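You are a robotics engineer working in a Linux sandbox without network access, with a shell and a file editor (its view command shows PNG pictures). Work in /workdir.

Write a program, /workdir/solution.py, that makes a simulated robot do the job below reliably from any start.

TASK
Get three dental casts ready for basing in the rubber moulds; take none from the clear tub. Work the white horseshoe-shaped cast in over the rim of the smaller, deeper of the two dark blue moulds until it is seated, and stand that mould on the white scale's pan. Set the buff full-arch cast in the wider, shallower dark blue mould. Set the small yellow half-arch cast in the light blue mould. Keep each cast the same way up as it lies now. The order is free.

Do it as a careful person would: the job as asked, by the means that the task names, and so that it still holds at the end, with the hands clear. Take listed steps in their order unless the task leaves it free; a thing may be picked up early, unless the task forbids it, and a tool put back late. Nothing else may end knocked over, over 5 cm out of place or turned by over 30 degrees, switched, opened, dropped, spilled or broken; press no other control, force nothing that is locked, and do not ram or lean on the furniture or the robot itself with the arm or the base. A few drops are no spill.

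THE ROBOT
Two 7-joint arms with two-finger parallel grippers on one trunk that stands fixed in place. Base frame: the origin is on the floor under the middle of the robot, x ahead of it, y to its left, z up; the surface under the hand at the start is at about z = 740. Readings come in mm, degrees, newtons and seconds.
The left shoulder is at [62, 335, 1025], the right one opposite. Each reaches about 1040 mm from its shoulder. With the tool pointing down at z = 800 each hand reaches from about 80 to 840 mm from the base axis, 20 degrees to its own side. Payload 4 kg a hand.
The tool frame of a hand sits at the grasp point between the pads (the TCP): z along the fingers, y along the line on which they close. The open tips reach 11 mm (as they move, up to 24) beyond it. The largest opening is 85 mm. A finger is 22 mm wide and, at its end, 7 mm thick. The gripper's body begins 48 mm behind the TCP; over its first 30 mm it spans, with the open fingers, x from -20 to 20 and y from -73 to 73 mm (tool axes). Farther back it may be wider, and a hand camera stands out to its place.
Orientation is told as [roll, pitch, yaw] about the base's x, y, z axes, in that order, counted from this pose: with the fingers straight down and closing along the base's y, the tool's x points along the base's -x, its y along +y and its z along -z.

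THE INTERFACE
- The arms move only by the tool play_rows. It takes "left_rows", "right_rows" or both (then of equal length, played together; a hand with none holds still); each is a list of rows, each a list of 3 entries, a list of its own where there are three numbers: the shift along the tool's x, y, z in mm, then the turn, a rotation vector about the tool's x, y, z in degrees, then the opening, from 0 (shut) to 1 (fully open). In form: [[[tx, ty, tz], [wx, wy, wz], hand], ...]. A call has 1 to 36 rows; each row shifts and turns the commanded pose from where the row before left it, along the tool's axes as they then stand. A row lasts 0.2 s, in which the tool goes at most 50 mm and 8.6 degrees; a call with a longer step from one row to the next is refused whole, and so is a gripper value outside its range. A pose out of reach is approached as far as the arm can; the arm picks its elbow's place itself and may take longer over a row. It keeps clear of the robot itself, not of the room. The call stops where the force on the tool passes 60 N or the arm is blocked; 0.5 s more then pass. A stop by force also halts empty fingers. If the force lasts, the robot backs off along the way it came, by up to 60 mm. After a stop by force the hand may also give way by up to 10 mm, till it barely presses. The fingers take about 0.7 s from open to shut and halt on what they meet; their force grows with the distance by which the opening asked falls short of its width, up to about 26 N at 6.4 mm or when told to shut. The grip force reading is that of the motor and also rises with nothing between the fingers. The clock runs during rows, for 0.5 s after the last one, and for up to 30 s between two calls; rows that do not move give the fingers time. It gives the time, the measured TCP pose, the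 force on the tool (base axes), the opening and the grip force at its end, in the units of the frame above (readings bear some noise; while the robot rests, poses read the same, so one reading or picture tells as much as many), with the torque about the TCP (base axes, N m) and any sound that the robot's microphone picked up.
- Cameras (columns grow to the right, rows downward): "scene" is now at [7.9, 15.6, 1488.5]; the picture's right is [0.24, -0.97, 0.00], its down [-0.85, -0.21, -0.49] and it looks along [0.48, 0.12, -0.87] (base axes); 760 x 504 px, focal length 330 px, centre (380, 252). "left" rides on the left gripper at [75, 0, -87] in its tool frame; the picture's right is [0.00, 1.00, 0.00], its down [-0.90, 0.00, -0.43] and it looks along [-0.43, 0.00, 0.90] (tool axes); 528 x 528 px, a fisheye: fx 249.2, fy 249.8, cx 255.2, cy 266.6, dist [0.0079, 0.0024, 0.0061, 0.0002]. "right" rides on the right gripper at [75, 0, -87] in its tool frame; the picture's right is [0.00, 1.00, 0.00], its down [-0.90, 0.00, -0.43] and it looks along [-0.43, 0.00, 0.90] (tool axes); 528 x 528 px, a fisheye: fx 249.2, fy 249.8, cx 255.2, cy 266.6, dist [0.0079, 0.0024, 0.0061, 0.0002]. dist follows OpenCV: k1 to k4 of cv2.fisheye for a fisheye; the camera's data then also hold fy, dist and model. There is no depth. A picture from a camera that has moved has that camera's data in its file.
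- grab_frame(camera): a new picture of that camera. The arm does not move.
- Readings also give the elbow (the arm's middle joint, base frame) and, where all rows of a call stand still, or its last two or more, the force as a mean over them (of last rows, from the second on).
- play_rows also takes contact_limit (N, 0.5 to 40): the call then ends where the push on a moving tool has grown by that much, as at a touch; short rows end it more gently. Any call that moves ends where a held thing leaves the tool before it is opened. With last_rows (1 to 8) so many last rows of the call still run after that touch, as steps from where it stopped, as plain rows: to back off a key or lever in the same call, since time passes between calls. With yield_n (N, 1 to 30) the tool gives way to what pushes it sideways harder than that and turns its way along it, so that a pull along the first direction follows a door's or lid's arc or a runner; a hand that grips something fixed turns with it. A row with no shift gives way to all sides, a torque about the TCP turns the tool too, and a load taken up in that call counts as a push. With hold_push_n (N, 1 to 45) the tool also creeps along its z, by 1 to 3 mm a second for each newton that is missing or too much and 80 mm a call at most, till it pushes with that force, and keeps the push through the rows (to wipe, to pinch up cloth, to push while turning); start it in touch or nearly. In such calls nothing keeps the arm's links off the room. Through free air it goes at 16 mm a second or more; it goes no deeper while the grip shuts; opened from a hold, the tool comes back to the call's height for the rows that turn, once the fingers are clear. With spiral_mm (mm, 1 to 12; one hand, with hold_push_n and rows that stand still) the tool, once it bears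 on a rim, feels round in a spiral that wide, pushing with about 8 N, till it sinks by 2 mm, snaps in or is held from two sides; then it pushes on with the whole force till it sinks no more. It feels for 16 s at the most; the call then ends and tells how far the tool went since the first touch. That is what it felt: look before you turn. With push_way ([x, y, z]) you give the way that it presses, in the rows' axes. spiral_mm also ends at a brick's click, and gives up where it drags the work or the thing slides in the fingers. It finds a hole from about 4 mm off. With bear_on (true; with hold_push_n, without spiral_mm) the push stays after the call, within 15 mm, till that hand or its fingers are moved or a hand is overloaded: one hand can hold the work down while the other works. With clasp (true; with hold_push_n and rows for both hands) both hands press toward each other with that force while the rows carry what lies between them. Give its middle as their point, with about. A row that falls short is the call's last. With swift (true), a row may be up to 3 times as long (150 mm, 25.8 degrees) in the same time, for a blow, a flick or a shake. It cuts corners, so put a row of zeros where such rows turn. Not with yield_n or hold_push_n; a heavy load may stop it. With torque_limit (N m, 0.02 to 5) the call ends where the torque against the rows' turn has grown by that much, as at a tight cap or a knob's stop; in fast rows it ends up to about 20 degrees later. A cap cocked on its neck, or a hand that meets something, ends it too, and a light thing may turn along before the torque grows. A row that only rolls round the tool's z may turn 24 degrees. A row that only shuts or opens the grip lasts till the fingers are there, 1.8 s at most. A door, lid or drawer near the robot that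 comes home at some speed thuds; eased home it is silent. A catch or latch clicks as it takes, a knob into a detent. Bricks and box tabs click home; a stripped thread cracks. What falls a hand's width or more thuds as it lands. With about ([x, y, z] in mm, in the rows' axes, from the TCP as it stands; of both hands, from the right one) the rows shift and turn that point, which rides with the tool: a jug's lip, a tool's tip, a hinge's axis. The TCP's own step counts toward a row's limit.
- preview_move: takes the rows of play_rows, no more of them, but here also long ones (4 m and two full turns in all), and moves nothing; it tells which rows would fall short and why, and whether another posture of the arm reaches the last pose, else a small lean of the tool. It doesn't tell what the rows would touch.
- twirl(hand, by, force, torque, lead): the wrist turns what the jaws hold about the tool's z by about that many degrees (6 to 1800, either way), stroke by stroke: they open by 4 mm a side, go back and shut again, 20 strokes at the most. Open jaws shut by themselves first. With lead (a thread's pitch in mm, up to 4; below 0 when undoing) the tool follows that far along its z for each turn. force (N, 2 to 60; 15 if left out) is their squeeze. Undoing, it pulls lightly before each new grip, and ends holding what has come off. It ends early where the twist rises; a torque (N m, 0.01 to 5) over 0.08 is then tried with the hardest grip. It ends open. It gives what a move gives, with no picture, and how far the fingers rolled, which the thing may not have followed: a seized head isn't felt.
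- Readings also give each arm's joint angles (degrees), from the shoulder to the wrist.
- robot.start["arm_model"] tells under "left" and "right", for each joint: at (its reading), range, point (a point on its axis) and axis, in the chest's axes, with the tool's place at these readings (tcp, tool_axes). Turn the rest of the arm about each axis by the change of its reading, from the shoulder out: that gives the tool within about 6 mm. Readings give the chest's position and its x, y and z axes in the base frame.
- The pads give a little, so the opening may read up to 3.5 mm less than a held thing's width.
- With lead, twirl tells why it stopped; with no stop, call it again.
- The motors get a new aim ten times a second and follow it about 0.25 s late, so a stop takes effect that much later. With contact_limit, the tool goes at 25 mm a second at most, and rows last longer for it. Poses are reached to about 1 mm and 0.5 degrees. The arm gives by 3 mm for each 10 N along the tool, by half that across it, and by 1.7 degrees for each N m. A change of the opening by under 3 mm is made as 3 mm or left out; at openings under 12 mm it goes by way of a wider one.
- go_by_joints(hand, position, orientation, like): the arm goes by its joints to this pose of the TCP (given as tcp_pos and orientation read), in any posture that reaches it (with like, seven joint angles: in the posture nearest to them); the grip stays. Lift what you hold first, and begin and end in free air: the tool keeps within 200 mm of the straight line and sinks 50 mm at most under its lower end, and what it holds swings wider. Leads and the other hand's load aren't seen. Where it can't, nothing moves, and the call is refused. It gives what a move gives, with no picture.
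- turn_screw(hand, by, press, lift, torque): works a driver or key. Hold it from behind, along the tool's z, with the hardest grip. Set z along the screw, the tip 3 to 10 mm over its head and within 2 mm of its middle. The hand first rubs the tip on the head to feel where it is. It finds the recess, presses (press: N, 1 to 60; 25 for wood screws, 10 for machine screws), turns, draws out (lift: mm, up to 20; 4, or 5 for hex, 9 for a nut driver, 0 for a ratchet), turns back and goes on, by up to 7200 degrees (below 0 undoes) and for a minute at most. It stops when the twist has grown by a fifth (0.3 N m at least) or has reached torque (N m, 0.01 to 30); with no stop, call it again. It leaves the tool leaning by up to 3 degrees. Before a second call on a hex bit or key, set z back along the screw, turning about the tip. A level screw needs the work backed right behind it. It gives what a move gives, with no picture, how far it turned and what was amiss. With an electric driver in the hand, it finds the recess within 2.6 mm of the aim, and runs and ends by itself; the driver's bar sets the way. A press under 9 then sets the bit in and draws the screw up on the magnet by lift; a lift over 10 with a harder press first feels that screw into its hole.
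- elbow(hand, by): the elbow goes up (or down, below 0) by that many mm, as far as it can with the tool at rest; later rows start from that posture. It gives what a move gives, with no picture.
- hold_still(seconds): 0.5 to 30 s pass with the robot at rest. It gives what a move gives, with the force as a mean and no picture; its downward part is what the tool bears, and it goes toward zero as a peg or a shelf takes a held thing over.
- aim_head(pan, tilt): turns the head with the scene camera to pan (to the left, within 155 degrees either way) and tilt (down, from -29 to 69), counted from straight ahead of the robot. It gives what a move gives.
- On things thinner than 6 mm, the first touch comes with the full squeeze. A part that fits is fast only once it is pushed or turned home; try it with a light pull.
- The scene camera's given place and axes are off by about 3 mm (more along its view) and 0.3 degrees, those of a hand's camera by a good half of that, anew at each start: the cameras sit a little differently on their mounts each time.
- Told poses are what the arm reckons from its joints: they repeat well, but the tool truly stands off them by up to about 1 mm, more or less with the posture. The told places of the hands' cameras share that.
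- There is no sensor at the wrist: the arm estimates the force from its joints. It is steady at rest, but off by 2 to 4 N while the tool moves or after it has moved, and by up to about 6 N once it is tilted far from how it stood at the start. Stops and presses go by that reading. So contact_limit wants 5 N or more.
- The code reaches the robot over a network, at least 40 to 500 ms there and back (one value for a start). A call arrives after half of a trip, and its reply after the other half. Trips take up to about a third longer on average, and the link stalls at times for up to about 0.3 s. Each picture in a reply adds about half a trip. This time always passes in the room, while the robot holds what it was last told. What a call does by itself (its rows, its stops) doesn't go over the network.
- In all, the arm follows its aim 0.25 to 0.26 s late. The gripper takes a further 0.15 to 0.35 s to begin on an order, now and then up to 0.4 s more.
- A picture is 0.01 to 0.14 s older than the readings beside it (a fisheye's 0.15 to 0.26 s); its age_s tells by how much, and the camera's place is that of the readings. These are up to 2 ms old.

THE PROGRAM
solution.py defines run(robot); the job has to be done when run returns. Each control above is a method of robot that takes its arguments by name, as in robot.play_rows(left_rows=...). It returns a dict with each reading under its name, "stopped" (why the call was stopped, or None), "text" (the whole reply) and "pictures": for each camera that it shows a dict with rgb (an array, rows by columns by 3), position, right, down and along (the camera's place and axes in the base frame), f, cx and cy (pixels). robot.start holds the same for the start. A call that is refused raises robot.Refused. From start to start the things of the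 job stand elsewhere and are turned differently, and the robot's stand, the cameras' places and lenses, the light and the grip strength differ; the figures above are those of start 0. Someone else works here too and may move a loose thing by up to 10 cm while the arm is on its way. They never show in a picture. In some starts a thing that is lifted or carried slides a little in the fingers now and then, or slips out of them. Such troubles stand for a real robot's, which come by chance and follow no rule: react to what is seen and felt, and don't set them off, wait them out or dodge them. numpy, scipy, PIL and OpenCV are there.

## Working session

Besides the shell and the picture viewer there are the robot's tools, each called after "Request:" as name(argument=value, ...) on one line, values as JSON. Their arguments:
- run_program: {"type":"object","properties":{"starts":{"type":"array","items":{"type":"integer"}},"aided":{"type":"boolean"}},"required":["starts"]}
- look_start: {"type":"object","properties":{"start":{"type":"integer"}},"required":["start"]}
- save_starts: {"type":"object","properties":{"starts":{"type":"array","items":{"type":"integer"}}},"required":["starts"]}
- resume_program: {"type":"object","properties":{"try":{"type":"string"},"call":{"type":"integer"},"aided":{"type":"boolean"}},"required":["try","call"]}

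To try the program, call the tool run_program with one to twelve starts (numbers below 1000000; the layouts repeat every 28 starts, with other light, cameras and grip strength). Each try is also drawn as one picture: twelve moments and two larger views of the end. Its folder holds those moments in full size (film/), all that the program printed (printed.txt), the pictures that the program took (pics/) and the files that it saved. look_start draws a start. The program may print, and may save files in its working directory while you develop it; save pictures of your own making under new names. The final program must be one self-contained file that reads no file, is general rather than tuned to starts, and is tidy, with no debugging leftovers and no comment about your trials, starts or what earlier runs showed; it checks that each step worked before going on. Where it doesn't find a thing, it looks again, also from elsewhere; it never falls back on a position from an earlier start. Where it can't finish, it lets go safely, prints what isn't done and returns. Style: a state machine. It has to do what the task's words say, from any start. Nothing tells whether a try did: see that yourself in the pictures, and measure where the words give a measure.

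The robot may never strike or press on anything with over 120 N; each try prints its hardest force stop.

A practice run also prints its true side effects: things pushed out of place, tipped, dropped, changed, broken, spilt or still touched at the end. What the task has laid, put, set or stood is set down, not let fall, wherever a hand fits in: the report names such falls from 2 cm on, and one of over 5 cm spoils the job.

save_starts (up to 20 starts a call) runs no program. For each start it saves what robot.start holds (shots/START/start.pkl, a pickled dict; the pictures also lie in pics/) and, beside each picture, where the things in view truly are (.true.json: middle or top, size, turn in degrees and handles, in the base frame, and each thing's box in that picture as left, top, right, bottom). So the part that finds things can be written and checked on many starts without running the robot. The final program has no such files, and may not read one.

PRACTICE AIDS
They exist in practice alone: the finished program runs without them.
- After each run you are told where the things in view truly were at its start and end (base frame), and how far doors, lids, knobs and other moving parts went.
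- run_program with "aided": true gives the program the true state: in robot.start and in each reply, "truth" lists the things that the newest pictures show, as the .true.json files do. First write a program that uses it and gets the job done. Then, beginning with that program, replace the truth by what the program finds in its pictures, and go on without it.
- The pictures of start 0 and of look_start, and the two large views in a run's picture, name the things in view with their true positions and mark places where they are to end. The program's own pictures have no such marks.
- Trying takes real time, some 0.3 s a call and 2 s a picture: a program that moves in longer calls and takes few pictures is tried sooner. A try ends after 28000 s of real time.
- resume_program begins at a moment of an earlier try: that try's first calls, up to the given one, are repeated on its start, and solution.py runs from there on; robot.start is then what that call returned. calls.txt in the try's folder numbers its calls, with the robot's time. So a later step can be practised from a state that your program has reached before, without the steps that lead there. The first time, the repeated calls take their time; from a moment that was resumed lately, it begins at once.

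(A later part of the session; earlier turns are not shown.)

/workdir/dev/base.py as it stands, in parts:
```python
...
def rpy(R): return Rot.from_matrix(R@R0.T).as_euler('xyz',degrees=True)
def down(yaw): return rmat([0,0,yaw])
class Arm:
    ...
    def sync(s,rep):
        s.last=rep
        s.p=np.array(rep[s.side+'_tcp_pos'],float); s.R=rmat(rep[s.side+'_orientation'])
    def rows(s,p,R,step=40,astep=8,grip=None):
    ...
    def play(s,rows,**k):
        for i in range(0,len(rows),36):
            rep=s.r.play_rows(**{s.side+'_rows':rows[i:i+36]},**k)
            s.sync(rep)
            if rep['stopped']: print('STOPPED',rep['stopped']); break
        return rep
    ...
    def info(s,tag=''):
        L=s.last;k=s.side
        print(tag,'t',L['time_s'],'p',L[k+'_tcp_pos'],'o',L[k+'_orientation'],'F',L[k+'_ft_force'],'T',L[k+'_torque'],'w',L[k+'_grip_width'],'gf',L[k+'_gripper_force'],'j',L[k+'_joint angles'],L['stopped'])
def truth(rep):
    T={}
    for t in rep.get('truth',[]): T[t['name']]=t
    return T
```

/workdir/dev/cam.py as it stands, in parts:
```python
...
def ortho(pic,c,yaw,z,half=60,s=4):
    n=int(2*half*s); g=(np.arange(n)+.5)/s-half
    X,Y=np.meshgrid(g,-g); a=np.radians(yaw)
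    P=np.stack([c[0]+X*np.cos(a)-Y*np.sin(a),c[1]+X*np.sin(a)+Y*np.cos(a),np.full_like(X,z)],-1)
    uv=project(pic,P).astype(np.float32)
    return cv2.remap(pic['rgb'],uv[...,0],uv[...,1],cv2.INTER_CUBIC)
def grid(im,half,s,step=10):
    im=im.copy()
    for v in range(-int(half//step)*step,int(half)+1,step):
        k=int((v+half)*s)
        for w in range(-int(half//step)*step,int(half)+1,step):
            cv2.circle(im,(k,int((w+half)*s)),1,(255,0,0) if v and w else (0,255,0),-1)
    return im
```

View /workdir/view/a.png

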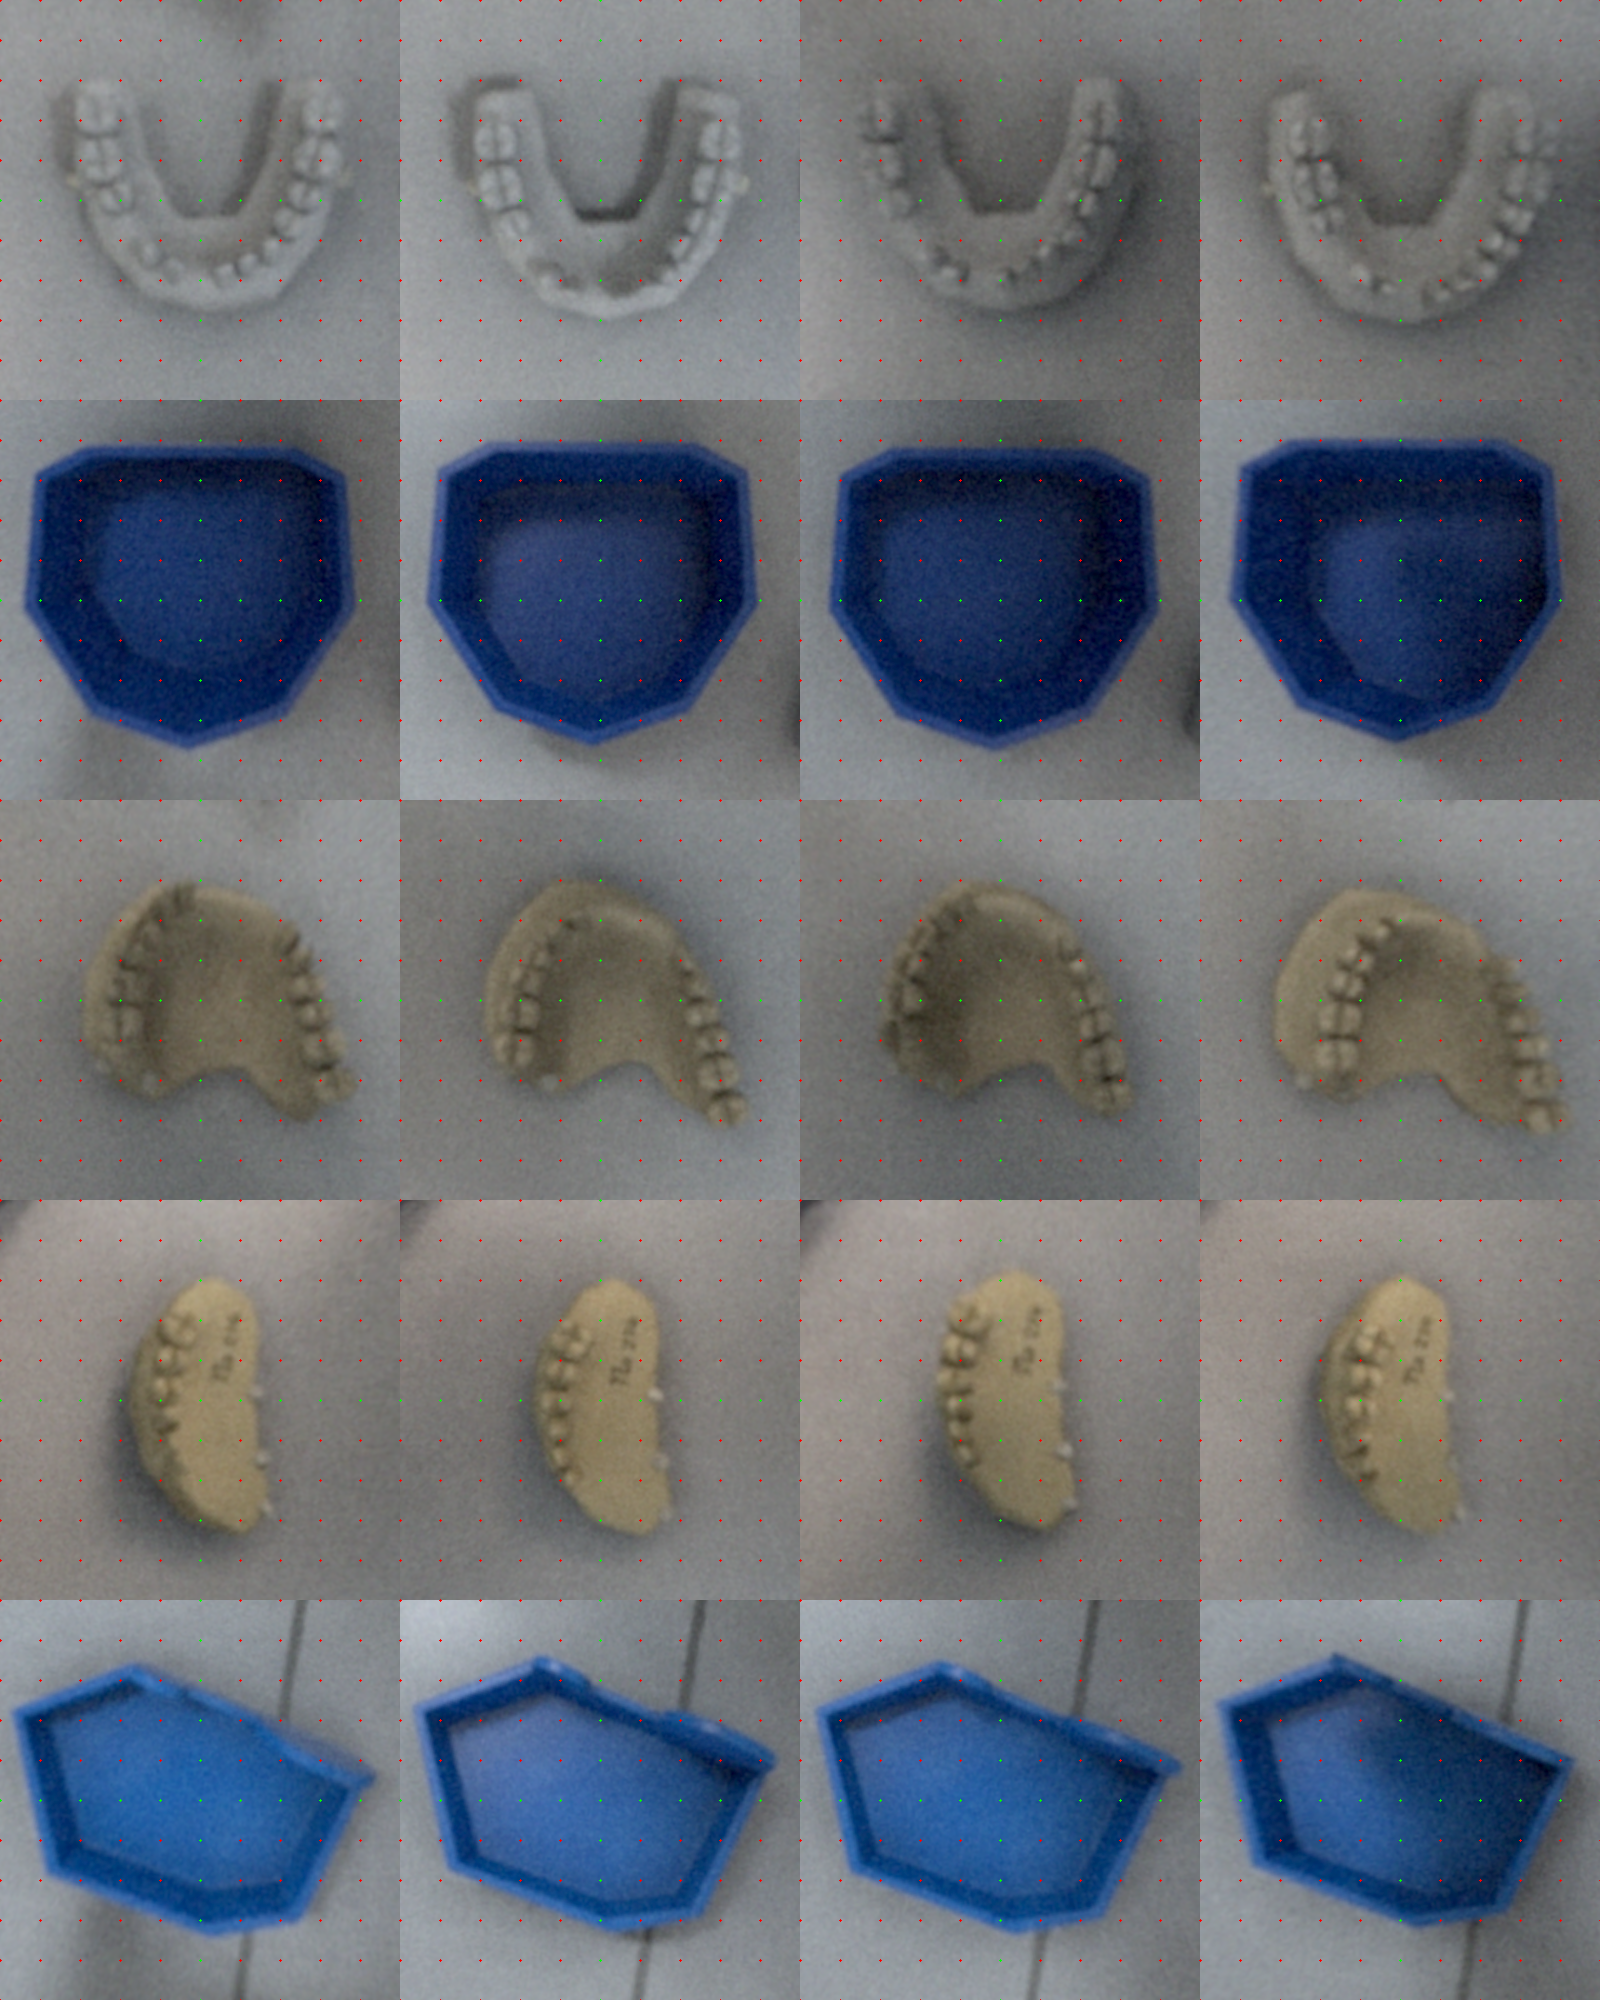

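```bash
cd /workdir; python3 - <<'E'
import pickle,json,sys,numpy as np,cv2
sys.path.insert(0,'dev')
from cam import *
seen={}
for s in range(28):
    d=pickle.load(open(f'shots/{s}/start.pkl','rb'))
    sh=[]
    for c in ['left','right']:
        g=cv2.cvtColor(d['pictures'][c]['rgb'],cv2.COLOR_RGB2GRAY).astype(np.float32)
        a=cv2.GaussianBlur(g,(0,0),0.8);b=cv2.GaussianBlur(g,(0,0),2.5)
        ga=np.hypot(cv2.Sobel(a,-1,1,0),cv2.Sobel(a,-1,0,1));gb=np.hypot(cv2.Sobel(b,-1,1,0),cv2.Sobel(b,-1,0,1))
        sh.append((round(float(np.percentile(ga,99.7)/np.percentile(gb,99.7)),2),round(float(np.median(np.abs(g-a)[100:300,150:350])),1),int(np.median(g[150:300,150:350])),d['pictures'][c]['f']))
    print(s,d['left_joint angles'],d['right_joint angles'],sh)
out=pickle.load(open('runs/003_start0/e1.pkl','rb'))
for n,p,tr in out:
    for t in tr: seen[t['name']]=t
for s in [0,27,9,13]:
  for c in ['scene','left','right']:
    for t in json.load(open(f'shots/{s}/pics/000_{c}.true.json'))['things']: seen.setdefault(t['name'],t)
for n,t in seen.items():
    if 'scrap' not in n: print(n,{k:v for k,v in t.items() if k not in('name','box')})
E
```

```text
0 [24.7, 36.5, 67.3, 87.3, -34.0, 78.9, -134.8] [9.6, 34.0, -27.7, 73.2, 15.6, 76.3, 143.2] [(1.68, 1.2, 152, 249.2), (1.88, 0.4, 110, 249.2)]
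1 [124.1, -38.5, 93.1, 96.6, 38.8, 82.8, 144.1] [1.1, 34.6, -39.6, 74.7, 21.6, 78.1, 140.1] [(1.96, 0.7, 151, 249.2), (2.2, 0.4, 98, 249.2)]
2 [15.7, 34.5, 48.9, 85.4, -26.6, 72.2, -143.6] [4.3, 34.8, -35.5, 74.4, 19.9, 76.9, 140.7] [(1.87, 0.9, 115, 249.2), (2.05, 0.9, 105, 249.2)]
3 [-35.5, 32.5, -54.0, 89.9, 27.3, 71.6, 157.0] [1.7, 35.2, -39.4, 74.8, 21.9, 77.5, 139.5] [(1.71, 0.4, 130, 249.2), (2.29, 0.9, 115, 249.2)]
4 [-42.1, 43.3, -71.5, 89.4, 41.7, 78.0, 146.3] [7.8, 35.2, -33.9, 69.0, 19.0, 81.1, 140.4] [(1.79, 0.5, 136, 249.2), (2.01, 0.8, 92, 249.2)]
5 [-35.9, 38.7, -63.3, 84.1, 34.7, 78.6, 150.8] [9.7, 36.8, -29.0, 75.8, 17.9, 71.7, 140.6] [(1.77, 0.6, 149, 249.2), (1.99, 0.6, 105, 249.2)]
6 [22.2, 31.4, 47.9, 87.6, -24.0, 71.8, -150.9] [-10.1, 31.0, -48.9, 75.8, 22.9, 83.3, 142.7] [(2.13, 0.7, 128, 249.2), (2.15, 0.5, 121, 249.2)]
7 [-46.7, 38.2, -88.4, 92.3, 38.3, 87.2, 136.5] [14.3, 21.3, -23.9, 78.7, 8.7, 81.8, 142.2] [(1.83, 0.5, 156, 249.2), (1.96, 0.5, 136, 249.2)]
8 [-24.5, 30.5, -58.2, 88.3, 26.4, 76.0, 143.5] [0.6, 20.6, -38.4, 83.5, 12.9, 80.3, 140.6] [(1.91, 0.6, 165, 249.2), (2.07, 0.6, 138, 249.2)]
9 [24.3, 27.5, 42.3, 92.7, -19.7, 67.5, -157.5] [7.3, 36.7, -33.5, 74.9, 20.1, 74.1, 139.1] [(1.75, 0.6, 136, 249.2), (1.94, 0.7, 117, 249.2)]
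10 [30.6, 23.8, 58.4, 87.0, -20.4, 80.5, -151.1] [42.7, 21.2, -3.0, 89.1, 1.2, 69.6, 134.1] [(1.89, 1.1, 155, 249.2), (1.84, 1.0, 148, 249.2)]
11 [125.9, -49.5, 77.2, 94.8, 48.4, 96.6, 132.2] [13.0, 37.1, -25.6, 74.1, 15.9, 72.2, 141.2] [(1.92, 0.4, 141, 249.2), (2.05, 0.8, 107, 249.2)]
12 [-24.4, 29.1, -58.6, 84.4, 24.9, 80.4, 145.0] [-13.5, 29.0, -49.1, 77.9, 21.6, 82.6, 145.1] [(2.12, 0.7, 154, 249.2), (2.18, 1.1, 120, 249.2)]
13 [-27.9, 29.2, -59.5, 89.2, 25.5, 76.4, 145.2] [-8.9, 31.4, -46.3, 78.8, 22.6, 79.1, 142.6] [(1.78, 0.3, 143, 249.2), (1.98, 0.4, 124, 249.2)]
14 [-50.3, 31.7, -76.1, 91.7, 31.1, 81.3, 151.4] [9.4, 37.5, -32.5, 72.4, 19.9, 75.5, 138.5] [(1.89, 0.5, 156, 249.2), (2.07, 0.4, 99, 249.2)]
15 [37.7, 33.6, 72.4, 91.3, -32.5, 79.3, -141.9] [36.0, 16.2, -8.1, 85.7, 2.3, 78.3, 135.8] [(1.97, 0.5, 139, 249.2), (2.1, 0.6, 133, 249.2)]
16 [37.8, 25.7, 65.2, 86.1, -23.4, 83.1, -151.9] [4.8, 35.4, -36.0, 73.6, 20.4, 77.5, 139.9] [(1.98, 0.5, 145, 249.2), (2.26, 0.5, 125, 249.2)]
17 [38.2, 24.4, 65.5, 85.2, -22.2, 84.5, -152.4] [13.0, 24.1, -28.3, 80.8, 11.4, 77.9, 138.2] [(1.86, 0.9, 136, 249.2), (2.03, 0.5, 116, 249.2)]
18 [3.6, 34.8, 43.9, 76.4, -23.8, 78.2, -140.1] [31.2, 28.9, -8.9, 79.9, 4.5, 71.6, 139.5] [(1.7, 1.1, 160, 249.2), (1.89, 0.5, 131, 249.2)]
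19 [-50.0, 38.3, -91.1, 93.2, 38.3, 88.0, 137.1] [37.4, 17.5, -7.0, 87.7, 2.2, 75.0, 135.3] [(1.93, 0.9, 161, 249.2), (2.22, 1.2, 130, 249.2)]
20 [-38.1, 33.4, -64.6, 90.1, 30.7, 76.2, 149.7] [10.0, 23.0, -31.2, 80.3, 11.9, 79.9, 138.8] [(1.95, 0.4, 138, 249.2), (1.98, 0.4, 120, 249.2)]
21 [-42.0, 29.5, -74.1, 90.6, 28.7, 81.7, 145.7] [4.0, 35.0, -34.1, 77.6, 19.5, 73.4, 141.1] [(1.85, 0.5, 136, 249.2), (2.07, 0.5, 114, 249.2)]
22 [36.1, 36.4, 58.8, 88.7, -32.0, 73.1, -152.8] [4.9, 34.5, -33.2, 76.3, 18.7, 74.6, 141.6] [(1.68, 0.7, 136, 249.2), (2.02, 0.7, 121, 249.2)]
23 [-8.0, 27.0, -39.9, 77.6, 17.2, 81.5, 148.6] [-22.4, 27.4, -53.1, 86.4, 22.2, 77.3, 147.6] [(2.06, 0.7, 145, 249.2), (1.95, 0.4, 139, 249.2)]
24 [-29.0, 29.2, -61.9, 87.6, 26.0, 78.9, 145.1] [7.9, 37.1, -33.2, 74.3, 20.2, 74.2, 138.8] [(2.01, 0.5, 159, 249.2), (2.17, 0.4, 111, 249.2)]
25 [14.2, 43.1, 60.4, 76.3, -36.9, 81.1, -135.5] [12.2, 21.5, -26.5, 80.0, 9.5, 80.7, 141.4] [(1.99, 0.6, 115, 249.2), (2.09, 0.8, 107, 249.2)]
26 [-18.6, 41.3, -51.0, 76.7, 31.8, 76.6, 147.5] [-10.8, 31.8, -47.7, 81.5, 23.6, 76.9, 142.1] [(1.75, 0.6, 143, 249.2), (2.16, 0.5, 103, 249.2)]
27 [29.1, 28.0, 48.5, 86.5, -21.3, 75.1, -158.5] [35.5, 17.0, -8.8, 88.8, 2.6, 74.5, 135.4] [(1.97, 0.5, 121, 249.2), (1.85, 0.5, 127, 249.2)]
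white lower cast {'centre': [528.0, 259.0, 752.0], 'size': [70.0, 57.0, 24.0], 'yaw': -88.0, 'tilt': 0, 'foot_top_z': [740.0, 764.0]}
medium base former {'centre': [535.0, 158.0, 754.0], 'size': [82.0, 75.0, 28.0], 'yaw': 111.0, 'tilt': 0, 'foot_top_z': [740.0, 768.0]}
kitchen scale pan {'top': [558.0, -200.0, 758.0], 'size': [146.0, 140.0], 'yaw': -90.0}
buff upper cast {'centre': [623.0, 306.0, 754.0], 'size': [63.0, 60.0, 28.0], 'yaw': -78.0, 'tilt': 0, 'foot_top_z': [740.0, 768.0]}
large base former {'centre': [735.0, -20.0, 750.0], 'size': [96.0, 88.0, 20.0], 'yaw': 105.0, 'tilt': 0, 'foot_top_z': [740.0, 760.0]}
numbered yellow part cast {'centre': [418.0, 309.0, 751.0], 'size': [36.0, 65.0, 22.0], 'yaw': -46.0, 'tilt': 0, 'foot_top_z': [740.0, 762.0]}
small base former {'centre': [372.0, 29.0, 756.0], 'size': [90.0, 68.0, 33.0], 'yaw': 99.0, 'tilt': 0, 'foot_top_z': [740.0, 773.0]}
yellow upper cast {'centre': [585.0, 433.0, 757.0], 'size': [67.0, 57.0, 23.0], 'yaw': 33.0, 'tilt': 2, 'foot_top_z': [743.0, 770.0]}
hollow printed model {'centre': [406.0, 393.0, 754.0], 'size': [38.0, 78.0, 29.0], 'yaw': -90.0, 'tilt': 0, 'foot_top_z': [740.0, 769.0]}
blue impression tray {'centre': [601.0, 472.0, 782.0], 'size': [65.0, 83.0, 10.0], 'yaw': 139.0, 'tilt': 16, 'foot_top_z': [766.0, 797.0]}
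clear tub {'centre': [603.0, 466.0, 774.0], 'size': [152.0, 116.0, 69.0], 'yaw': -147.0, 'tilt': 0, 'foot_top_z': [740.0, 809.0]}
pumice jar lid {'centre': [740.0, 90.0, 811.0], 'size': [68.0, 68.0, 14.0], 'yaw': -90.0, 'tilt': 0, 'foot_top_z': [804.0, 818.0]}
pumice jar {'centre': [740.0, 90.0, 777.0], 'size': [68.0, 68.0, 75.0], 'yaw': -90.0, 'tilt': 0, 'foot_top_z': [740.0, 815.0]}
kitchen scale tare button {'centre': [454.0, -255.0, 759.0], 'handles': [[454.0, -255.0, 761.0]], 'moves': 'slides', 'axis': [0.0, 0.0, -1.0], 'now': -0.0, 'shut_open': [0.0, 2.0]}
separator bottle {'centre': [835.0, 250.0, 805.0], 'size': [52.0, 52.0, 130.0], 'yaw': -90.0, 'tilt': 0, 'foot_top_z': [740.0, 870.0]}
separator bottle cap {'centre': [835.0, 250.0, 866.0], 'size': [28.0, 28.0, 14.0], 'yaw': -90.0, 'tilt': 0, 'foot_top_z': [859.0, 873.0]}
printed arch model {'centre': [438.0, 512.0, 751.0], 'size': [78.0, 80.0, 22.0], 'yaw': -90.0, 'tilt': 0, 'foot_top_z': [740.0, 763.0]}
green putty bite block {'centre': [567.0, 482.0, 754.0], 'size': [58.0, 23.0, 20.0], 'yaw': -147.0, 'tilt': 0, 'foot_top_z': [744.0, 764.0]}
kitchen scale {'centre': [540.0, -200.0, 749.0], 'size': [170.0, 220.0, 18.0], 'yaw': -90.0, 'tilt': 0, 'foot_top_z': [740.0, 758.0]}
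bench brush {'centre': [730.0, -350.0, 779.0], 'size': [284.0, 36.0, 78.0], 'yaw': -80.0, 'tilt': 0, 'foot_top_z': [740.0, 818.0], 'handles': [[715.0, -267.0, 803.0]]}
```

```bash
cd /workdir; cat >> dev/base.py <<'E'
SH={'left':np.array([60.,330.,1025.]),'right':np.array([60.,-330.,1025.])}
def azim(side,p): d=np.array(p[:2])-SH[side][:2]; return np.degrees(np.arctan2(d[1],d[0]))
def toolR(yaw,tilt=0):
    # yaw: heading of the tool's x (camera side); tilt>0 points the fingers toward the camera side
    return down(yaw+180)@Rot.from_euler('y',tilt,degrees=True).as_matrix()
def heading(R): return np.degrees(np.arctan2(R[1,0],R[0,0]))
def home(robot,A,p):
    az=azim(A.side,p); sg=-1 if A.side=='left' else 1
    rep=robot.go_by_joints(hand=A.side,position=list(map(float,p)),orientation=list(map(float,rpy(toolR(az)))),like=[sg*az,20,0,90,0,70,0])
    A.sync(rep); A.info('home')
def goh(A,p,yaw,tilt=0,step=40,**k):
    p=np.array(p,float)
    wrap=lambda a:(a+180)%360-180
    a0=azim(A.side,A.p); a1=azim(A.side,p)
    y0=a0+wrap(heading(A.R)-a0); y1=a1+wrap(yaw-a1)
    n=int(np.ceil(abs(y1-y0)/120)); rows=[]; p0=A.p.copy(); t0=np.degrees(np.arcsin(A.R[2,0]))
    for i in range(1,max(n,1)+1):
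        f=i/max(n,1); q=p0+(p-p0)*f; R=toolR(y0+(y1-y0)*f,t0+(tilt-t0)*f)
        rows+=A.rows(q,R,step); A.p=q; A.R=R
    return A.play(rows,**k)
E
cat > dev/e2.py <<'E'
def run(robot):
    T=truth(robot.start)
    L=Arm(robot,'left'); Rr=Arm(robot,'right')
    home(robot,Rr,[400,-420,1000]); home(robot,L,[400,420,1000])
    out=[]
    for n in ['white lower cast','medium base former','buff upper cast','numbered yellow part cast','small base former','large base former']:
        c=np.array(T[n]['centre'])
        A=L if c[1]>0 else Rr
        if np.linalg.norm(c[:2]-SH[A.side][:2])>640: continue
        az=azim(A.side,c)
        goh(A,[A.p[0],A.p[1],900],heading(A.R)); goh(A,[c[0],c[1],900],az)
        for psi,dx,z,tilt in [(0,-30,790,25),(-150,0,792,0),(-90,0,792,0),(-30,0,792,0),(30,0,792,0),(90,0,792,0),(150,0,792,0),(150,-60,792,0),(50,-60,792,0),(-50,-60,792,0),(-150,-60,792,0)]:
            a=np.radians(az+psi)
            p=np.array([c[0]+dx*np.cos(a),c[1]+dx*np.sin(a),z+(10 if dx==-60 else 0)])
            if dx==-60 and np.hypot(p[0]-T['kitchen scale pan']['top'][0]-182,p[1]-T['kitchen scale pan']['top'][1]-290)<130: continue
            goh(A,p,az+psi,tilt); A.info(n)
            robot.hold_still(seconds=0.5)
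            rep=robot.grab_frame(camera=A.side)
            out.append((n,A.side,rep['pictures'][A.side],T))
        goh(A,[A.p[0],A.p[1],900],az); goh(A,[400,420 if A is L else -420,1000],0)
    pickle.dump(out,open('views.pkl','wb'))
E
cat dev/base.py dev/e2.py > solution.py
```

```text
(no output)
```

Request:
run_program(starts=[16,1,12], aided=true)

```text
start 16: the program ran to its end; ended at 273 s after 184 calls; force stops 0; side effects: none; picture: runs/004_start16/film.png
truly, at the start (base frame, mm): white lower cast middle [683.0, 274.0, 752.0], turned -59.0 degrees; medium base former middle [377.0, 283.0, 754.0], turned -88.0 degrees; kitchen scale pan top [608.0, -150.0, 758.0], turned -90.0 degrees; buff upper cast middle [468.0, 280.0, 754.0], turned -15.0 degrees; large base former middle [668.0, 77.0, 750.0], turned -92.0 degrees; numbered yellow part cast middle [450.0, 140.0, 751.0], turned 136.0 degrees; small base former middle [457.0, 4.0, 756.0], turned -164.0 degrees; kitchen scale middle [590.0, -150.0, 749.0], turned -90.0 degrees; kitchen scale tare button middle [504.0, -205.0, 759.0], slid to -0.0 (shut 0.0, open 2.0); hollow printed model middle [456.0, 443.0, 754.0], turned -90.0 degrees; yellow cast scrap middle [645.0, 474.0, 778.0], turned -130.0 degrees; white cast scrap middle [592.0, 506.0, 767.0], turned -66.0 degrees; yellow cast scrap middle [628.0, 495.0, 774.0], turned -121.0 degrees; blue impression tray middle [651.0, 521.0, 782.0], turned 139.0 degrees; yellow upper cast middle [635.0, 483.0, 757.0], turned 33.0 degrees; buff cast scrap middle [624.0, 517.0, 765.0], turned -144.0 degrees
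truly, at the end (base frame, mm): white lower cast middle [683.0, 274.0, 752.0], turned -59.0 degrees; medium base former middle [397.0, 197.0, 754.0], turned -84.0 degrees; kitchen scale pan top [608.0, -150.0, 758.0], turned -90.0 degrees; buff upper cast middle [468.0, 280.0, 754.0], turned -15.0 degrees; large base former middle [668.0, 77.0, 750.0], turned -92.0 degrees; numbered yellow part cast middle [450.0, 140.0, 751.0], turned 136.0 degrees; small base former middle [457.0, 4.0, 756.0], turned -164.0 degrees; hollow printed model middle [456.0, 443.0, 754.0], turned -90.0 degrees; kitchen scale tare button middle [504.0, -205.0, 759.0], slid to -0.0 (shut 0.0, open 2.0); collet ring middle [488.0, 694.0, 753.0], turned to 0.0 degrees (shut 0.0, open 60.0); handpiece middle [484.0, 698.0, 753.0], turned 53.0 degrees; kitchen scale middle [590.0, -150.0, 749.0], turned -90.0 degrees; bench brush middle [780.0, -300.0, 779.0], turned -80.0 degrees
truly, parts that move: kitchen scale tare button slides from 0 (shut) to 2 (open) mm: -0 at the start, -0 to -0 on the way, -0 at the end; collet ring turns from 0 (shut) to 60 (open) degrees: 0 at the start, 0 to 0 on the way, 0 at the end
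 t 205.2 p [394.8, 116.1, 801.7] o [0.3, 0.2, -155.7] F [0.5, -1.4, -2.5] T [0.22, 0.07, 0.03] w 85.3 gf 0.0 j [77.7, 89.5, 109.9, 116.6, 99.3, -107.3, -163.9] None
numbered yellow part cast t 209.7 p [435.9, 198.4, 801.6] o [0.2, 0.0, 103.6] F [-0.5, -1.2, -0.5] T [0.05, -0.31, 0.0] w 85.3 gf 0.1 j [66.7, 75.7, 96.0, 115.9, 105.6, -89.2, -53.8] None
numbered yellow part cast t 214.2 p [509.1, 143.3, 801.1] o [0.1, 0.2, 4.1] F [-0.5, 0.3, 0.7] T [-0.17, -0.15, -0.1] w 85.3 gf 0.1 j [63.7, 70.8, 85.0, 98.3, 108.6, -82.7, 28.4] None
small base former t 229.3 p [434.1, 23.4, 790.2] o [-0.1, 24.9, 140.4] F [0.4, -1.0, -0.4] T [0.13, 0.04, 0.05] w 85.3 gf 0.0 j [88.2, 75.3, 89.7, 125.9, 76.9, -76.1, -98.8] None
small base former t 235.3 p [456.9, 3.3, 791.8] o [0.1, 0.0, -9.5] F [0.9, 0.3, 0.5] T [-0.09, 0.28, -0.09] w 85.3 gf 0.0 j [78.7, 75.4, 87.6, 92.8, 104.5, -86.9, 22.9] None
small base former t 238.8 p [457.0, 4.4, 792.1] o [0.0, 0.0, 50.8] F [0.3, -0.3, 0.5] T [0.05, 0.09, -0.14] w 85.3 gf 0.0 j [78.8, 78.4, 91.5, 93.0, 101.6, -90.8, -36.4] None
small base former t 242.2 p [456.7, 4.3, 792.1] o [0.1, -0.2, 110.6] F [-0.4, -1.0, 0.2] T [0.09, -0.12, -0.07] w 85.3 gf 0.0 j [78.7, 80.8, 94.5, 92.8, 99.6, -94.1, -95.8] None
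small base former t 245.7 p [457.2, 4.4, 792.1] o [0.0, 0.2, 170.9] F [-0.2, 0.2, -1.2] T [-0.03, -0.25, -0.08] w 85.3 gf 0.0 j [78.7, 82.6, 96.9, 93.2, 97.8, -96.2, -155.6] None
small base former t 248.3 p [456.8, 4.3, 791.9] o [0.0, 0.1, -168.9] F [0.1, -0.4, -1.0] T [-0.09, -0.11, -0.1] w 85.3 gf 0.0 j [78.0, 87.9, 103.7, 93.1, 92.9, -103.4, -175.5] None
small base former t 250.6 p [456.8, 4.1, 792.1] o [0.0, 0.1, -168.9] F [0.1, -0.2, -1.1] T [-0.11, -0.11, -0.1] w 85.3 gf 0.1 j [78.0, 87.9, 103.6, 93.1, 92.9, -103.4, -175.4] None
small base former t 252.6 p [456.8, 4.1, 792.1] o [0.0, 0.1, -168.9] F [0.1, -0.5, -1.0] T [-0.08, -0.11, -0.1] w 85.3 gf 0.0 j [78.0, 87.9, 103.6, 93.1, 92.9, -103.4, -175.4] None
small base former t 254.9 p [397.7, -7.0, 801.3] o [0.2, 0.1, -169.3] F [0.0, -2.2, -1.8] T [0.37, 0.03, -0.05] w 85.3 gf 0.1 j [86.8, 83.7, 101.0, 100.7, 98.2, -99.5, -175.5] None
small base former t 259.3 p [457.1, 62.9, 802.7] o [0.2, 0.1, 90.5] F [0.1, 0.6, -0.6] T [-0.21, -0.04, -0.1] w 85.3 gf 0.1 j [75.9, 78.8, 95.5, 100.0, 102.0, -93.5, -65.5] None
small base former t 263.8 p [515.8, -4.7, 802.1] o [0.2, 0.2, -9.7] F [0.2, -1.9, -0.1] T [0.29, 0.08, -0.05] w 85.3 gf 0.0 j [70.8, 76.0, 87.1, 80.1, 104.5, -89.7, 18.6] None

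start 1: the program ran to its end; ended at 283 s after 150 calls; force stops 0; side effects: none; picture: runs/004_start1/film.png
truly, at the start (base frame, mm): white lower cast middle [775.0, 327.0, 752.0], turned -1.0 degrees; medium base former middle [643.0, 156.0, 754.0], turned -92.0 degrees; kitchen scale pan top [658.0, -200.0, 758.0], turned -90.0 degrees; buff upper cast middle [527.0, 286.0, 754.0], turned 151.0 degrees; large base former middle [707.0, 24.0, 750.0], turned -103.0 degrees; numbered yellow part cast middle [492.0, 79.0, 751.0], turned -46.0 degrees; small base former middle [559.0, -14.0, 756.0], turned 179.0 degrees; hollow printed model middle [506.0, 393.0, 754.0], turned -90.0 degrees; kitchen scale tare button middle [554.0, -255.0, 759.0], slid to -0.0 (shut 0.0, open 2.0); kitchen scale middle [640.0, -200.0, 749.0], turned -90.0 degrees; printed arch model middle [538.0, 512.0, 751.0], turned -90.0 degrees; white cast scrap middle [642.0, 456.0, 767.0], turned -66.0 degrees; yellow cast scrap middle [678.0, 445.0, 774.0], turned -121.0 degrees; yellow cast scrap middle [695.0, 424.0, 778.0], turned -130.0 degrees; blue impression tray middle [701.0, 471.0, 782.0], turned 139.0 degrees; buff cast scrap middle [674.0, 467.0, 765.0], turned -144.0 degrees
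truly, at the end (base frame, mm): white lower cast middle [775.0, 327.0, 752.0], turned -1.0 degrees; medium base former middle [587.0, 133.0, 754.0], turned -91.0 degrees; kitchen scale pan top [658.0, -200.0, 758.0], turned -90.0 degrees; buff upper cast middle [527.0, 286.0, 754.0], turned 151.0 degrees; large base former middle [707.0, 24.0, 750.0], turned -103.0 degrees; numbered yellow part cast middle [492.0, 79.0, 751.0], turned -46.0 degrees; small base former middle [559.0, -14.0, 756.0], turned 179.0 degrees; hollow printed model middle [506.0, 393.0, 754.0], turned -90.0 degrees; kitchen scale tare button middle [554.0, -255.0, 759.0], slid to -0.0 (shut 0.0, open 2.0); white cast scrap middle [642.0, 456.0, 767.0], turned -66.0 degrees; handpiece middle [534.0, 648.0, 753.0], turned 53.0 degrees; yellow cast scrap middle [678.0, 445.0, 774.0], turned -121.0 degrees; buff cast scrap middle [674.0, 467.0, 765.0], turned -144.0 degrees; blue impression tray middle [701.0, 471.0, 782.0], turned 139.0 degrees; green putty bite block middle [667.0, 482.0, 754.0], turned -147.0 degrees; yellow cast scrap middle [691.0, 494.0, 784.0], turned -157.0 degrees
truly, parts that move: kitchen scale tare button slides from 0 (shut) to 2 (open) mm: -0 at the start, -0 to -0 on the way, -0 at the end; collet ring turns from 0 (shut) to 60 (open) degrees: 0 at the start, 0 to 0 on the way, 0 at the end
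part cast t 191.6 p [434.2, 58.6, 802.3] o [0.0, 0.1, -160.0] F [-0.4, -1.4, 0.7] T [0.3, -0.2, -0.03] w 85.2 gf 0.0 j [79.0, 82.2, 99.9, 103.6, 100.0, -97.5, -174.1] None
numbered yellow part cast t 197.3 p [482.6, 138.6, 802.6] o [0.3, -0.1, 99.6] F [-0.2, 0.4, 1.0] T [0.0, -0.11, 0.08] w 85.2 gf 0.0 j [67.5, 76.7, 93.6, 102.9, 104.0, -90.7, -63.8] None
numbered yellow part cast t 203.1 p [552.1, 78.9, 801.9] o [0.0, 0.0, 0.3] F [0.1, 0.7, 3.3] T [-0.05, 0.17, -0.01] w 85.2 gf 0.1 j [62.6, 73.2, 83.7, 83.5, 107.5, -85.9, 19.1] None
small base former t 220.4 p [534.0, -30.5, 789.4] o [-0.2, 25.1, -147.6] F [-3.6, -2.1, -1.6] T [0.23, -0.61, 0.05] w 85.2 gf 0.1 j [23.4, 41.8, -12.5, 109.4, 60.3, 8.6, -56.9] None
small base former t 227.5 p [558.8, -13.7, 792.4] o [-0.2, 0.2, 62.2] F [-1.6, -3.2, -0.1] T [0.38, -0.48, 0.04] w 85.2 gf 0.0 j [33.6, 52.3, 2.4, 72.5, -1.9, 55.3, -148.9] None
small base former t 232.2 p [558.8, -14.1, 791.3] o [0.1, 0.0, 122.8] F [-1.3, -2.4, 0.9] T [0.33, -0.18, 0.07] w 85.2 gf 0.1 j [26.4, 53.3, -11.6, 72.2, 11.2, 55.7, -97.0] None
small base former t 237.0 p [558.7, -14.5, 791.8] o [-0.4, 0.0, -177.8] F [-0.9, -3.7, 0.0] T [0.39, -0.24, -0.05] w 85.2 gf 0.0 j [19.1, 55.5, -26.4, 72.3, 25.2, 57.7, -46.7] None
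small base former t 241.7 p [559.0, -13.6, 791.5] o [0.0, -0.2, -117.6] F [-1.1, -3.4, -0.3] T [0.24, -0.24, 0.05] w 85.2 gf 0.1 j [14.0, 59.2, -39.4, 71.3, 38.0, 62.4, 5.6] None
small base former t 246.4 p [559.2, -13.7, 792.9] o [-0.1, 0.1, -57.8] F [-1.2, -0.3, -0.3] T [0.01, -0.34, -0.1] w 85.2 gf 0.1 j [9.4, 63.6, -52.0, 71.1, 49.6, 67.9, 59.2] None
small base former t 251.1 p [559.2, -13.6, 792.0] o [-0.4, -0.1, 2.1] F [-3.3, -2.2, -2.0] T [0.21, -0.64, 0.2] w 85.2 gf 0.0 j [6.9, 67.9, -61.6, 70.9, 58.7, 73.2, 114.7] None
small base former t 254.9 p [618.4, -11.4, 801.5] o [0.2, 0.1, 2.7] F [-2.8, 0.6, -0.8] T [-0.2, -0.44, 0.29] w 85.2 gf 0.0 j [9.5, 71.1, -61.1, 55.4, 57.4, 78.7, 126.0] None
small base former t 260.6 p [551.0, -72.6, 801.8] o [0.1, 0.0, -98.2] F [-2.7, -0.6, -0.4] T [-0.08, -0.47, 0.06] w 85.2 gf 0.1 j [4.6, 56.4, -45.1, 80.5, 42.7, 60.6, 23.9] None
small base former t 266.3 p [501.8, 3.6, 801.9] o [-0.1, 0.1, 162.6] F [-1.5, -1.9, -0.3] T [0.18, -0.35, 0.07] w 85.2 gf 0.0 j [25.0, 49.7, -21.8, 81.2, 20.8, 53.0, -69.7] None
small base former t 272.0 p [586.4, 39.1, 801.5] o [0.2, 0.0, 62.4] F [-2.2, -2.8, -1.4] T [0.33, -0.51, 0.08] w 85.2 gf 0.1 j [36.3, 58.4, 3.5, 56.8, -3.5, 65.0, -150.6] None

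start 12: the program ran to its end; ended at 255 s after 150 calls; force stops 0; side effects: none; picture: runs/004_start12/film.png
truly, at the start (base frame, mm): white lower cast middle [610.0, 173.0, 752.0], turned -57.0 degrees; medium base former middle [415.0, 121.0, 754.0], turned 38.0 degrees; kitchen scale pan top [608.0, -250.0, 758.0], turned -90.0 degrees; buff upper cast middle [821.0, 383.0, 754.0], turned 77.0 degrees; large base former middle [412.0, -67.0, 750.0], turned -103.0 degrees; numbered yellow part cast middle [667.0, 7.0, 751.0], turned 110.0 degrees; small base former middle [535.0, -66.0, 756.0], turned 135.0 degrees; hollow printed model middle [456.0, 343.0, 754.0], turned -90.0 degrees; kitchen scale tare button middle [504.0, -305.0, 759.0], slid to -0.0 (shut 0.0, open 2.0); kitchen scale middle [590.0, -250.0, 749.0], turned -90.0 degrees; yellow cast scrap middle [645.0, 374.0, 778.0], turned -130.0 degrees; white cast scrap middle [592.0, 406.0, 767.0], turned -66.0 degrees; yellow cast scrap middle [628.0, 395.0, 774.0], turned -121.0 degrees; blue impression tray middle [651.0, 421.0, 782.0], turned 139.0 degrees; yellow upper cast middle [635.0, 383.0, 757.0], turned 33.0 degrees; buff cast scrap middle [623.0, 417.0, 765.0], turned -144.0 degrees
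truly, at the end (base frame, mm): white lower cast middle [610.0, 173.0, 752.0], turned -57.0 degrees; medium base former middle [415.0, 121.0, 754.0], turned 38.0 degrees; kitchen scale pan top [608.0, -250.0, 758.0], turned -90.0 degrees; buff upper cast middle [821.0, 383.0, 754.0], turned 77.0 degrees; large base former middle [412.0, -67.0, 750.0], turned -103.0 degrees; numbered yellow part cast middle [667.0, 7.0, 751.0], turned 110.0 degrees; small base former middle [535.0, -66.0, 756.0], turned 135.0 degrees; hollow printed model middle [456.0, 343.0, 754.0], turned -90.0 degrees; printed arch model middle [488.0, 462.0, 751.0], turned -90.0 degrees; kitchen scale tare button middle [504.0, -305.0, 759.0], slid to -0.0 (shut 0.0, open 2.0); white cast scrap middle [592.0, 406.0, 767.0], turned -66.0 degrees; handpiece middle [484.0, 598.0, 753.0], turned 53.0 degrees; yellow cast scrap middle [622.0, 444.0, 772.0], turned -146.0 degrees; yellow cast scrap middle [628.0, 395.0, 774.0], turned -121.0 degrees; yellow cast scrap middle [641.0, 444.0, 784.0], turned -157.0 degrees; buff cast scrap middle [623.0, 417.0, 765.0], turned -144.0 degrees
truly, parts that move: kitchen scale tare button slides from 0 (shut) to 2 (open) mm: -0 at the start, -0 to -0 on the way, -0 at the end; collet ring turns from 0 (shut) to 60 (open) degrees: 0 at the start, 0 to 0 on the way, 0 at the end
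se former t 174.8 p [524.3, -125.1, 802.3] o [0.4, -0.2, -100.9] F [1.0, 1.3, -1.3] T [-0.25, 0.29, -0.01] w 85.2 gf 0.0 j [8.7, 45.7, -25.2, 91.8, 24.8, 47.9, 35.0] None
small base former t 179.9 p [478.5, -43.9, 802.1] o [0.3, 0.1, 159.3] F [2.4, -1.6, -0.7] T [0.3, 0.46, -0.06] w 85.2 gf 0.0 j [35.8, 42.7, 2.4, 92.3, -2.0, 45.2, -53.4] None
small base former t 184.9 p [566.2, -14.6, 801.1] o [0.3, -0.1, 58.7] F [-0.6, -0.4, -0.7] T [0.02, -0.17, -0.02] w 85.2 gf 0.0 j [45.6, 54.3, 28.5, 71.5, -26.7, 60.6, -135.4] None
large base former t 200.3 p [388.0, -84.8, 790.5] o [-0.1, 25.1, -143.2] F [1.6, -0.3, -0.9] T [0.21, 0.27, -0.01] w 85.2 gf 0.0 j [40.5, 32.2, 5.4, 138.0, 11.5, -15.5, -11.5] None
large base former t 206.8 p [412.6, -66.4, 791.8] o [-0.3, 0.0, 66.6] F [-1.8, -0.8, 0.4] T [0.05, -0.23, -0.05] w 85.2 gf 0.0 j [70.0, 47.3, 52.1, 108.3, -49.0, 49.9, -105.8] None
large base former t 211.0 p [410.6, -66.8, 791.5] o [0.0, -0.1, 127.2] F [-1.1, -0.6, -0.8] T [0.17, -0.16, -0.04] w 85.2 gf 0.1 j [61.3, 41.9, 37.0, 108.1, -36.6, 42.5, -56.1] None
large base former t 215.1 p [412.9, -67.2, 792.5] o [0.2, -0.1, -173.5] F [1.0, -0.5, -1.1] T [0.19, 0.13, -0.07] w 85.2 gf 0.0 j [50.4, 38.7, 20.4, 107.1, -20.6, 38.0, -11.2] None
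large base former t 219.0 p [412.0, -67.2, 791.9] o [-0.2, 0.3, -113.2] F [-0.2, -0.6, 0.0] T [0.12, -0.07, -0.13] w 85.2 gf 0.0 j [39.0, 37.6, 3.9, 107.2, -4.6, 35.2, 34.6] None
large base former t 223.0 p [411.0, -67.2, 791.9] o [0.0, -0.2, -53.3] F [0.4, 0.5, -0.4] T [0.05, -0.06, -0.18] w 85.2 gf 0.1 j [28.8, 38.5, -11.7, 106.7, 12.7, 36.0, 78.4] None
large base former t 227.0 p [412.6, -67.3, 791.9] o [0.0, 0.0, 7.0] F [1.5, 0.0, -1.8] T [0.01, 0.35, -0.08] w 85.2 gf 0.0 j [17.2, 41.8, -29.0, 106.1, 30.2, 39.9, 123.2] None
large base former t 229.8 p [471.8, -59.7, 801.7] o [0.0, 0.2, 6.4] F [-0.5, -1.9, -2.6] T [0.22, -0.02, -0.02] w 85.2 gf 0.0 j [15.1, 45.6, -29.3, 94.6, 28.1, 47.5, 129.9] None
large base former t 234.8 p [408.6, -127.5, 802.4] o [0.0, 0.1, -93.4] F [2.4, 1.5, -1.8] T [-0.06, 0.45, -0.14] w 85.2 gf 0.0 j [28.0, 33.6, -2.6, 113.6, 2.4, 32.9, 54.4] None
large base former t 239.8 p [353.3, -53.9, 801.2] o [0.3, 0.1, 167.2] F [1.1, -2.3, -1.1] T [0.33, 0.14, -0.02] w 85.2 gf 0.0 j [61.9, 35.4, 26.5, 114.2, -25.4, 36.3, -31.7] None
large base former t 244.7 p [435.6, -11.6, 802.6] o [-0.1, -0.2, 66.6] F [0.7, -0.5, -1.2] T [0.08, 0.18, -0.08] w 85.2 gf 0.0 j [70.7, 50.4, 51.9, 97.2, -46.8, 56.4, -114.7] None
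```

```bash
cd /workdir; for s in 16 1 12; do head -4 runs/004_start$s/printed.txt | cut -c1-200; done
```

```text
home t 7.9 p [400.3, -420.1, 1000.0] o [0.1, -0.1, 165.0] F [-0.3, 0.9, -0.3] T [0.14, -0.06, -0.02] w 85.3 gf 0.1 j [-24.6, 9.5, -11.2, 105.2, 2.1, 65.5, -2.3] None
home t 16.2 p [400.1, 420.0, 999.6] o [0.0, -0.2, -165.2] F [1.1, -2.1, -1.3] T [0.21, 0.02, -0.1] w 85.3 gf 0.1 j [-26.3, 9.7, -13.2, 105.1, 2.4, 65.6, -2.5] None
white lower cast t 22.9 p [653.2, 276.7, 789.2] o [-0.4, 24.7, 174.8] F [1.6, -0.5, 0.1] T [-0.06, 0.08, -0.04] w 85.3 gf 0.0 j [-4.9, 44.9, -15.5, 101.9, 50.0, 14.0, -45.5] None
white lower cast t 28.8 p [683.3, 274.2, 792.1] o [-0.4, 0.1, 24.6] F [0.3, -0.8, 0.4] T [0.05, -0.08, -0.09] w 85.3 gf 0.0 j [-18.0, 71.9, -64.8, 61.4, 61.2, 77.7, 119.2] None
home t 8.2 p [399.7, -420.2, 1000.2] o [0.1, -0.1, 165.1] F [-1.6, 1.7, 1.1] T [-0.36, -0.26, 0.16] w 85.2 gf 0.1 j [-25.7, 9.6, -12.6, 105.1, 2.4, 65.6, -2.6] None
home t 16.7 p [400.0, 419.9, 1000.5] o [0.1, -0.1, -165.1] F [-1.4, 0.1, 2.6] T [0.14, -0.37, 0.04] w 85.2 gf 0.0 j [-26.2, 9.6, -12.9, 105.2, 2.2, 65.6, -2.4] None
medium base former t 23.1 p [614.7, 164.2, 790.6] o [0.3, 25.2, 163.5] F [-1.3, -0.1, 1.1] T [0.21, -0.24, 0.03] w 85.2 gf 0.2 j [6.5, 43.2, -14.6, 105.8, 55.0, 10.9, -51.0] None
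medium base former t 30.4 p [643.0, 155.9, 792.2] o [0.3, 0.0, 13.2] F [-0.6, 0.4, 0.7] T [-0.02, -0.06, 0.21] w 85.2 gf 0.1 j [-8.3, 71.7, -67.0, 66.0, 63.5, 78.1, 115.6] None
home t 8.2 p [400.2, -420.1, 1000.0] o [0.0, -0.1, 165.1] F [1.2, 1.0, -1.2] T [-0.24, 0.22, 0.03] w 85.2 gf 0.1 j [-24.3, 9.6, -10.7, 105.2, 1.9, 65.6, -2.0] None
home t 16.6 p [400.3, 420.1, 999.8] o [0.1, 0.0, -164.9] F [0.4, 0.2, -1.4] T [0.01, 0.09, -0.05] w 85.2 gf 0.0 j [-26.9, 9.7, -13.8, 105.2, 2.4, 65.4, -2.7] None
white lower cast t 22.4 p [581.7, 180.9, 791.2] o [0.1, 25.5, 164.0] F [-1.0, 0.7, -2.0] T [-0.06, -0.03, 0.12] w 85.2 gf 0.1 j [14.4, 39.4, -1.9, 113.6, 28.6, 1.8, -27.9] None
white lower cast t 28.9 p [610.3, 173.3, 791.2] o [0.2, -0.1, 13.9] F [-2.8, -0.2, -1.4] T [0.01, -0.39, 0.01] w 85.2 gf 0.0 j [-11.6, 66.9, -62.6, 76.0, 59.6, 71.7, 112.5] None
```

```bash
cd /workdir; cat > dev/v3.py <<'E'
import pickle,sys; sys.path.insert(0,'dev')
from cam import *
run,name,z=sys.argv[1],sys.argv[2],float(sys.argv[3]); half=float(sys.argv[4]) if len(sys.argv)>4 else 45
out=pickle.load(open(f'runs/{run}/views.pkl','rb'))
ims=[]
for n,side,p,T in out:
    if not n.startswith(name): continue
    t=T[n]; s=200/half
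    im=ortho(p,t['centre'],t['yaw'],z,half,s).astype(float)
    lo,hi=np.percentile(im,[0.2,99.8]); im=(255*np.clip((im-lo*0.7)/(hi-lo*0.7),0,1)**0.8).astype(np.uint8)
    im=grid(cv2.resize(im,(400,400)),half,s)
    a=np.radians(t['yaw']); d=p['position']-np.array(t['centre']); 
    cv2.putText(im,'%.0f %.0f %.0f'%(d[0]*np.cos(a)+d[1]*np.sin(a),-d[0]*np.sin(a)+d[1]*np.cos(a),p['position'][2]-740),(5,15),0,0.5,(255,255,0),1)
    ims.append(im)
while len(ims)%4: ims.append(ims[0]*0)
cv2.imwrite('view/a.png',np.vstack([np.hstack(ims[i:i+4]) for i in range(0,len(ims),4)])[...,::-1])
E
python3 dev/v3.py 004_start12 white 746; cp view/a.png view/b.png;  python3 dev/v3.py 004_start12 medium 743 70
```

```text
(no output)
```

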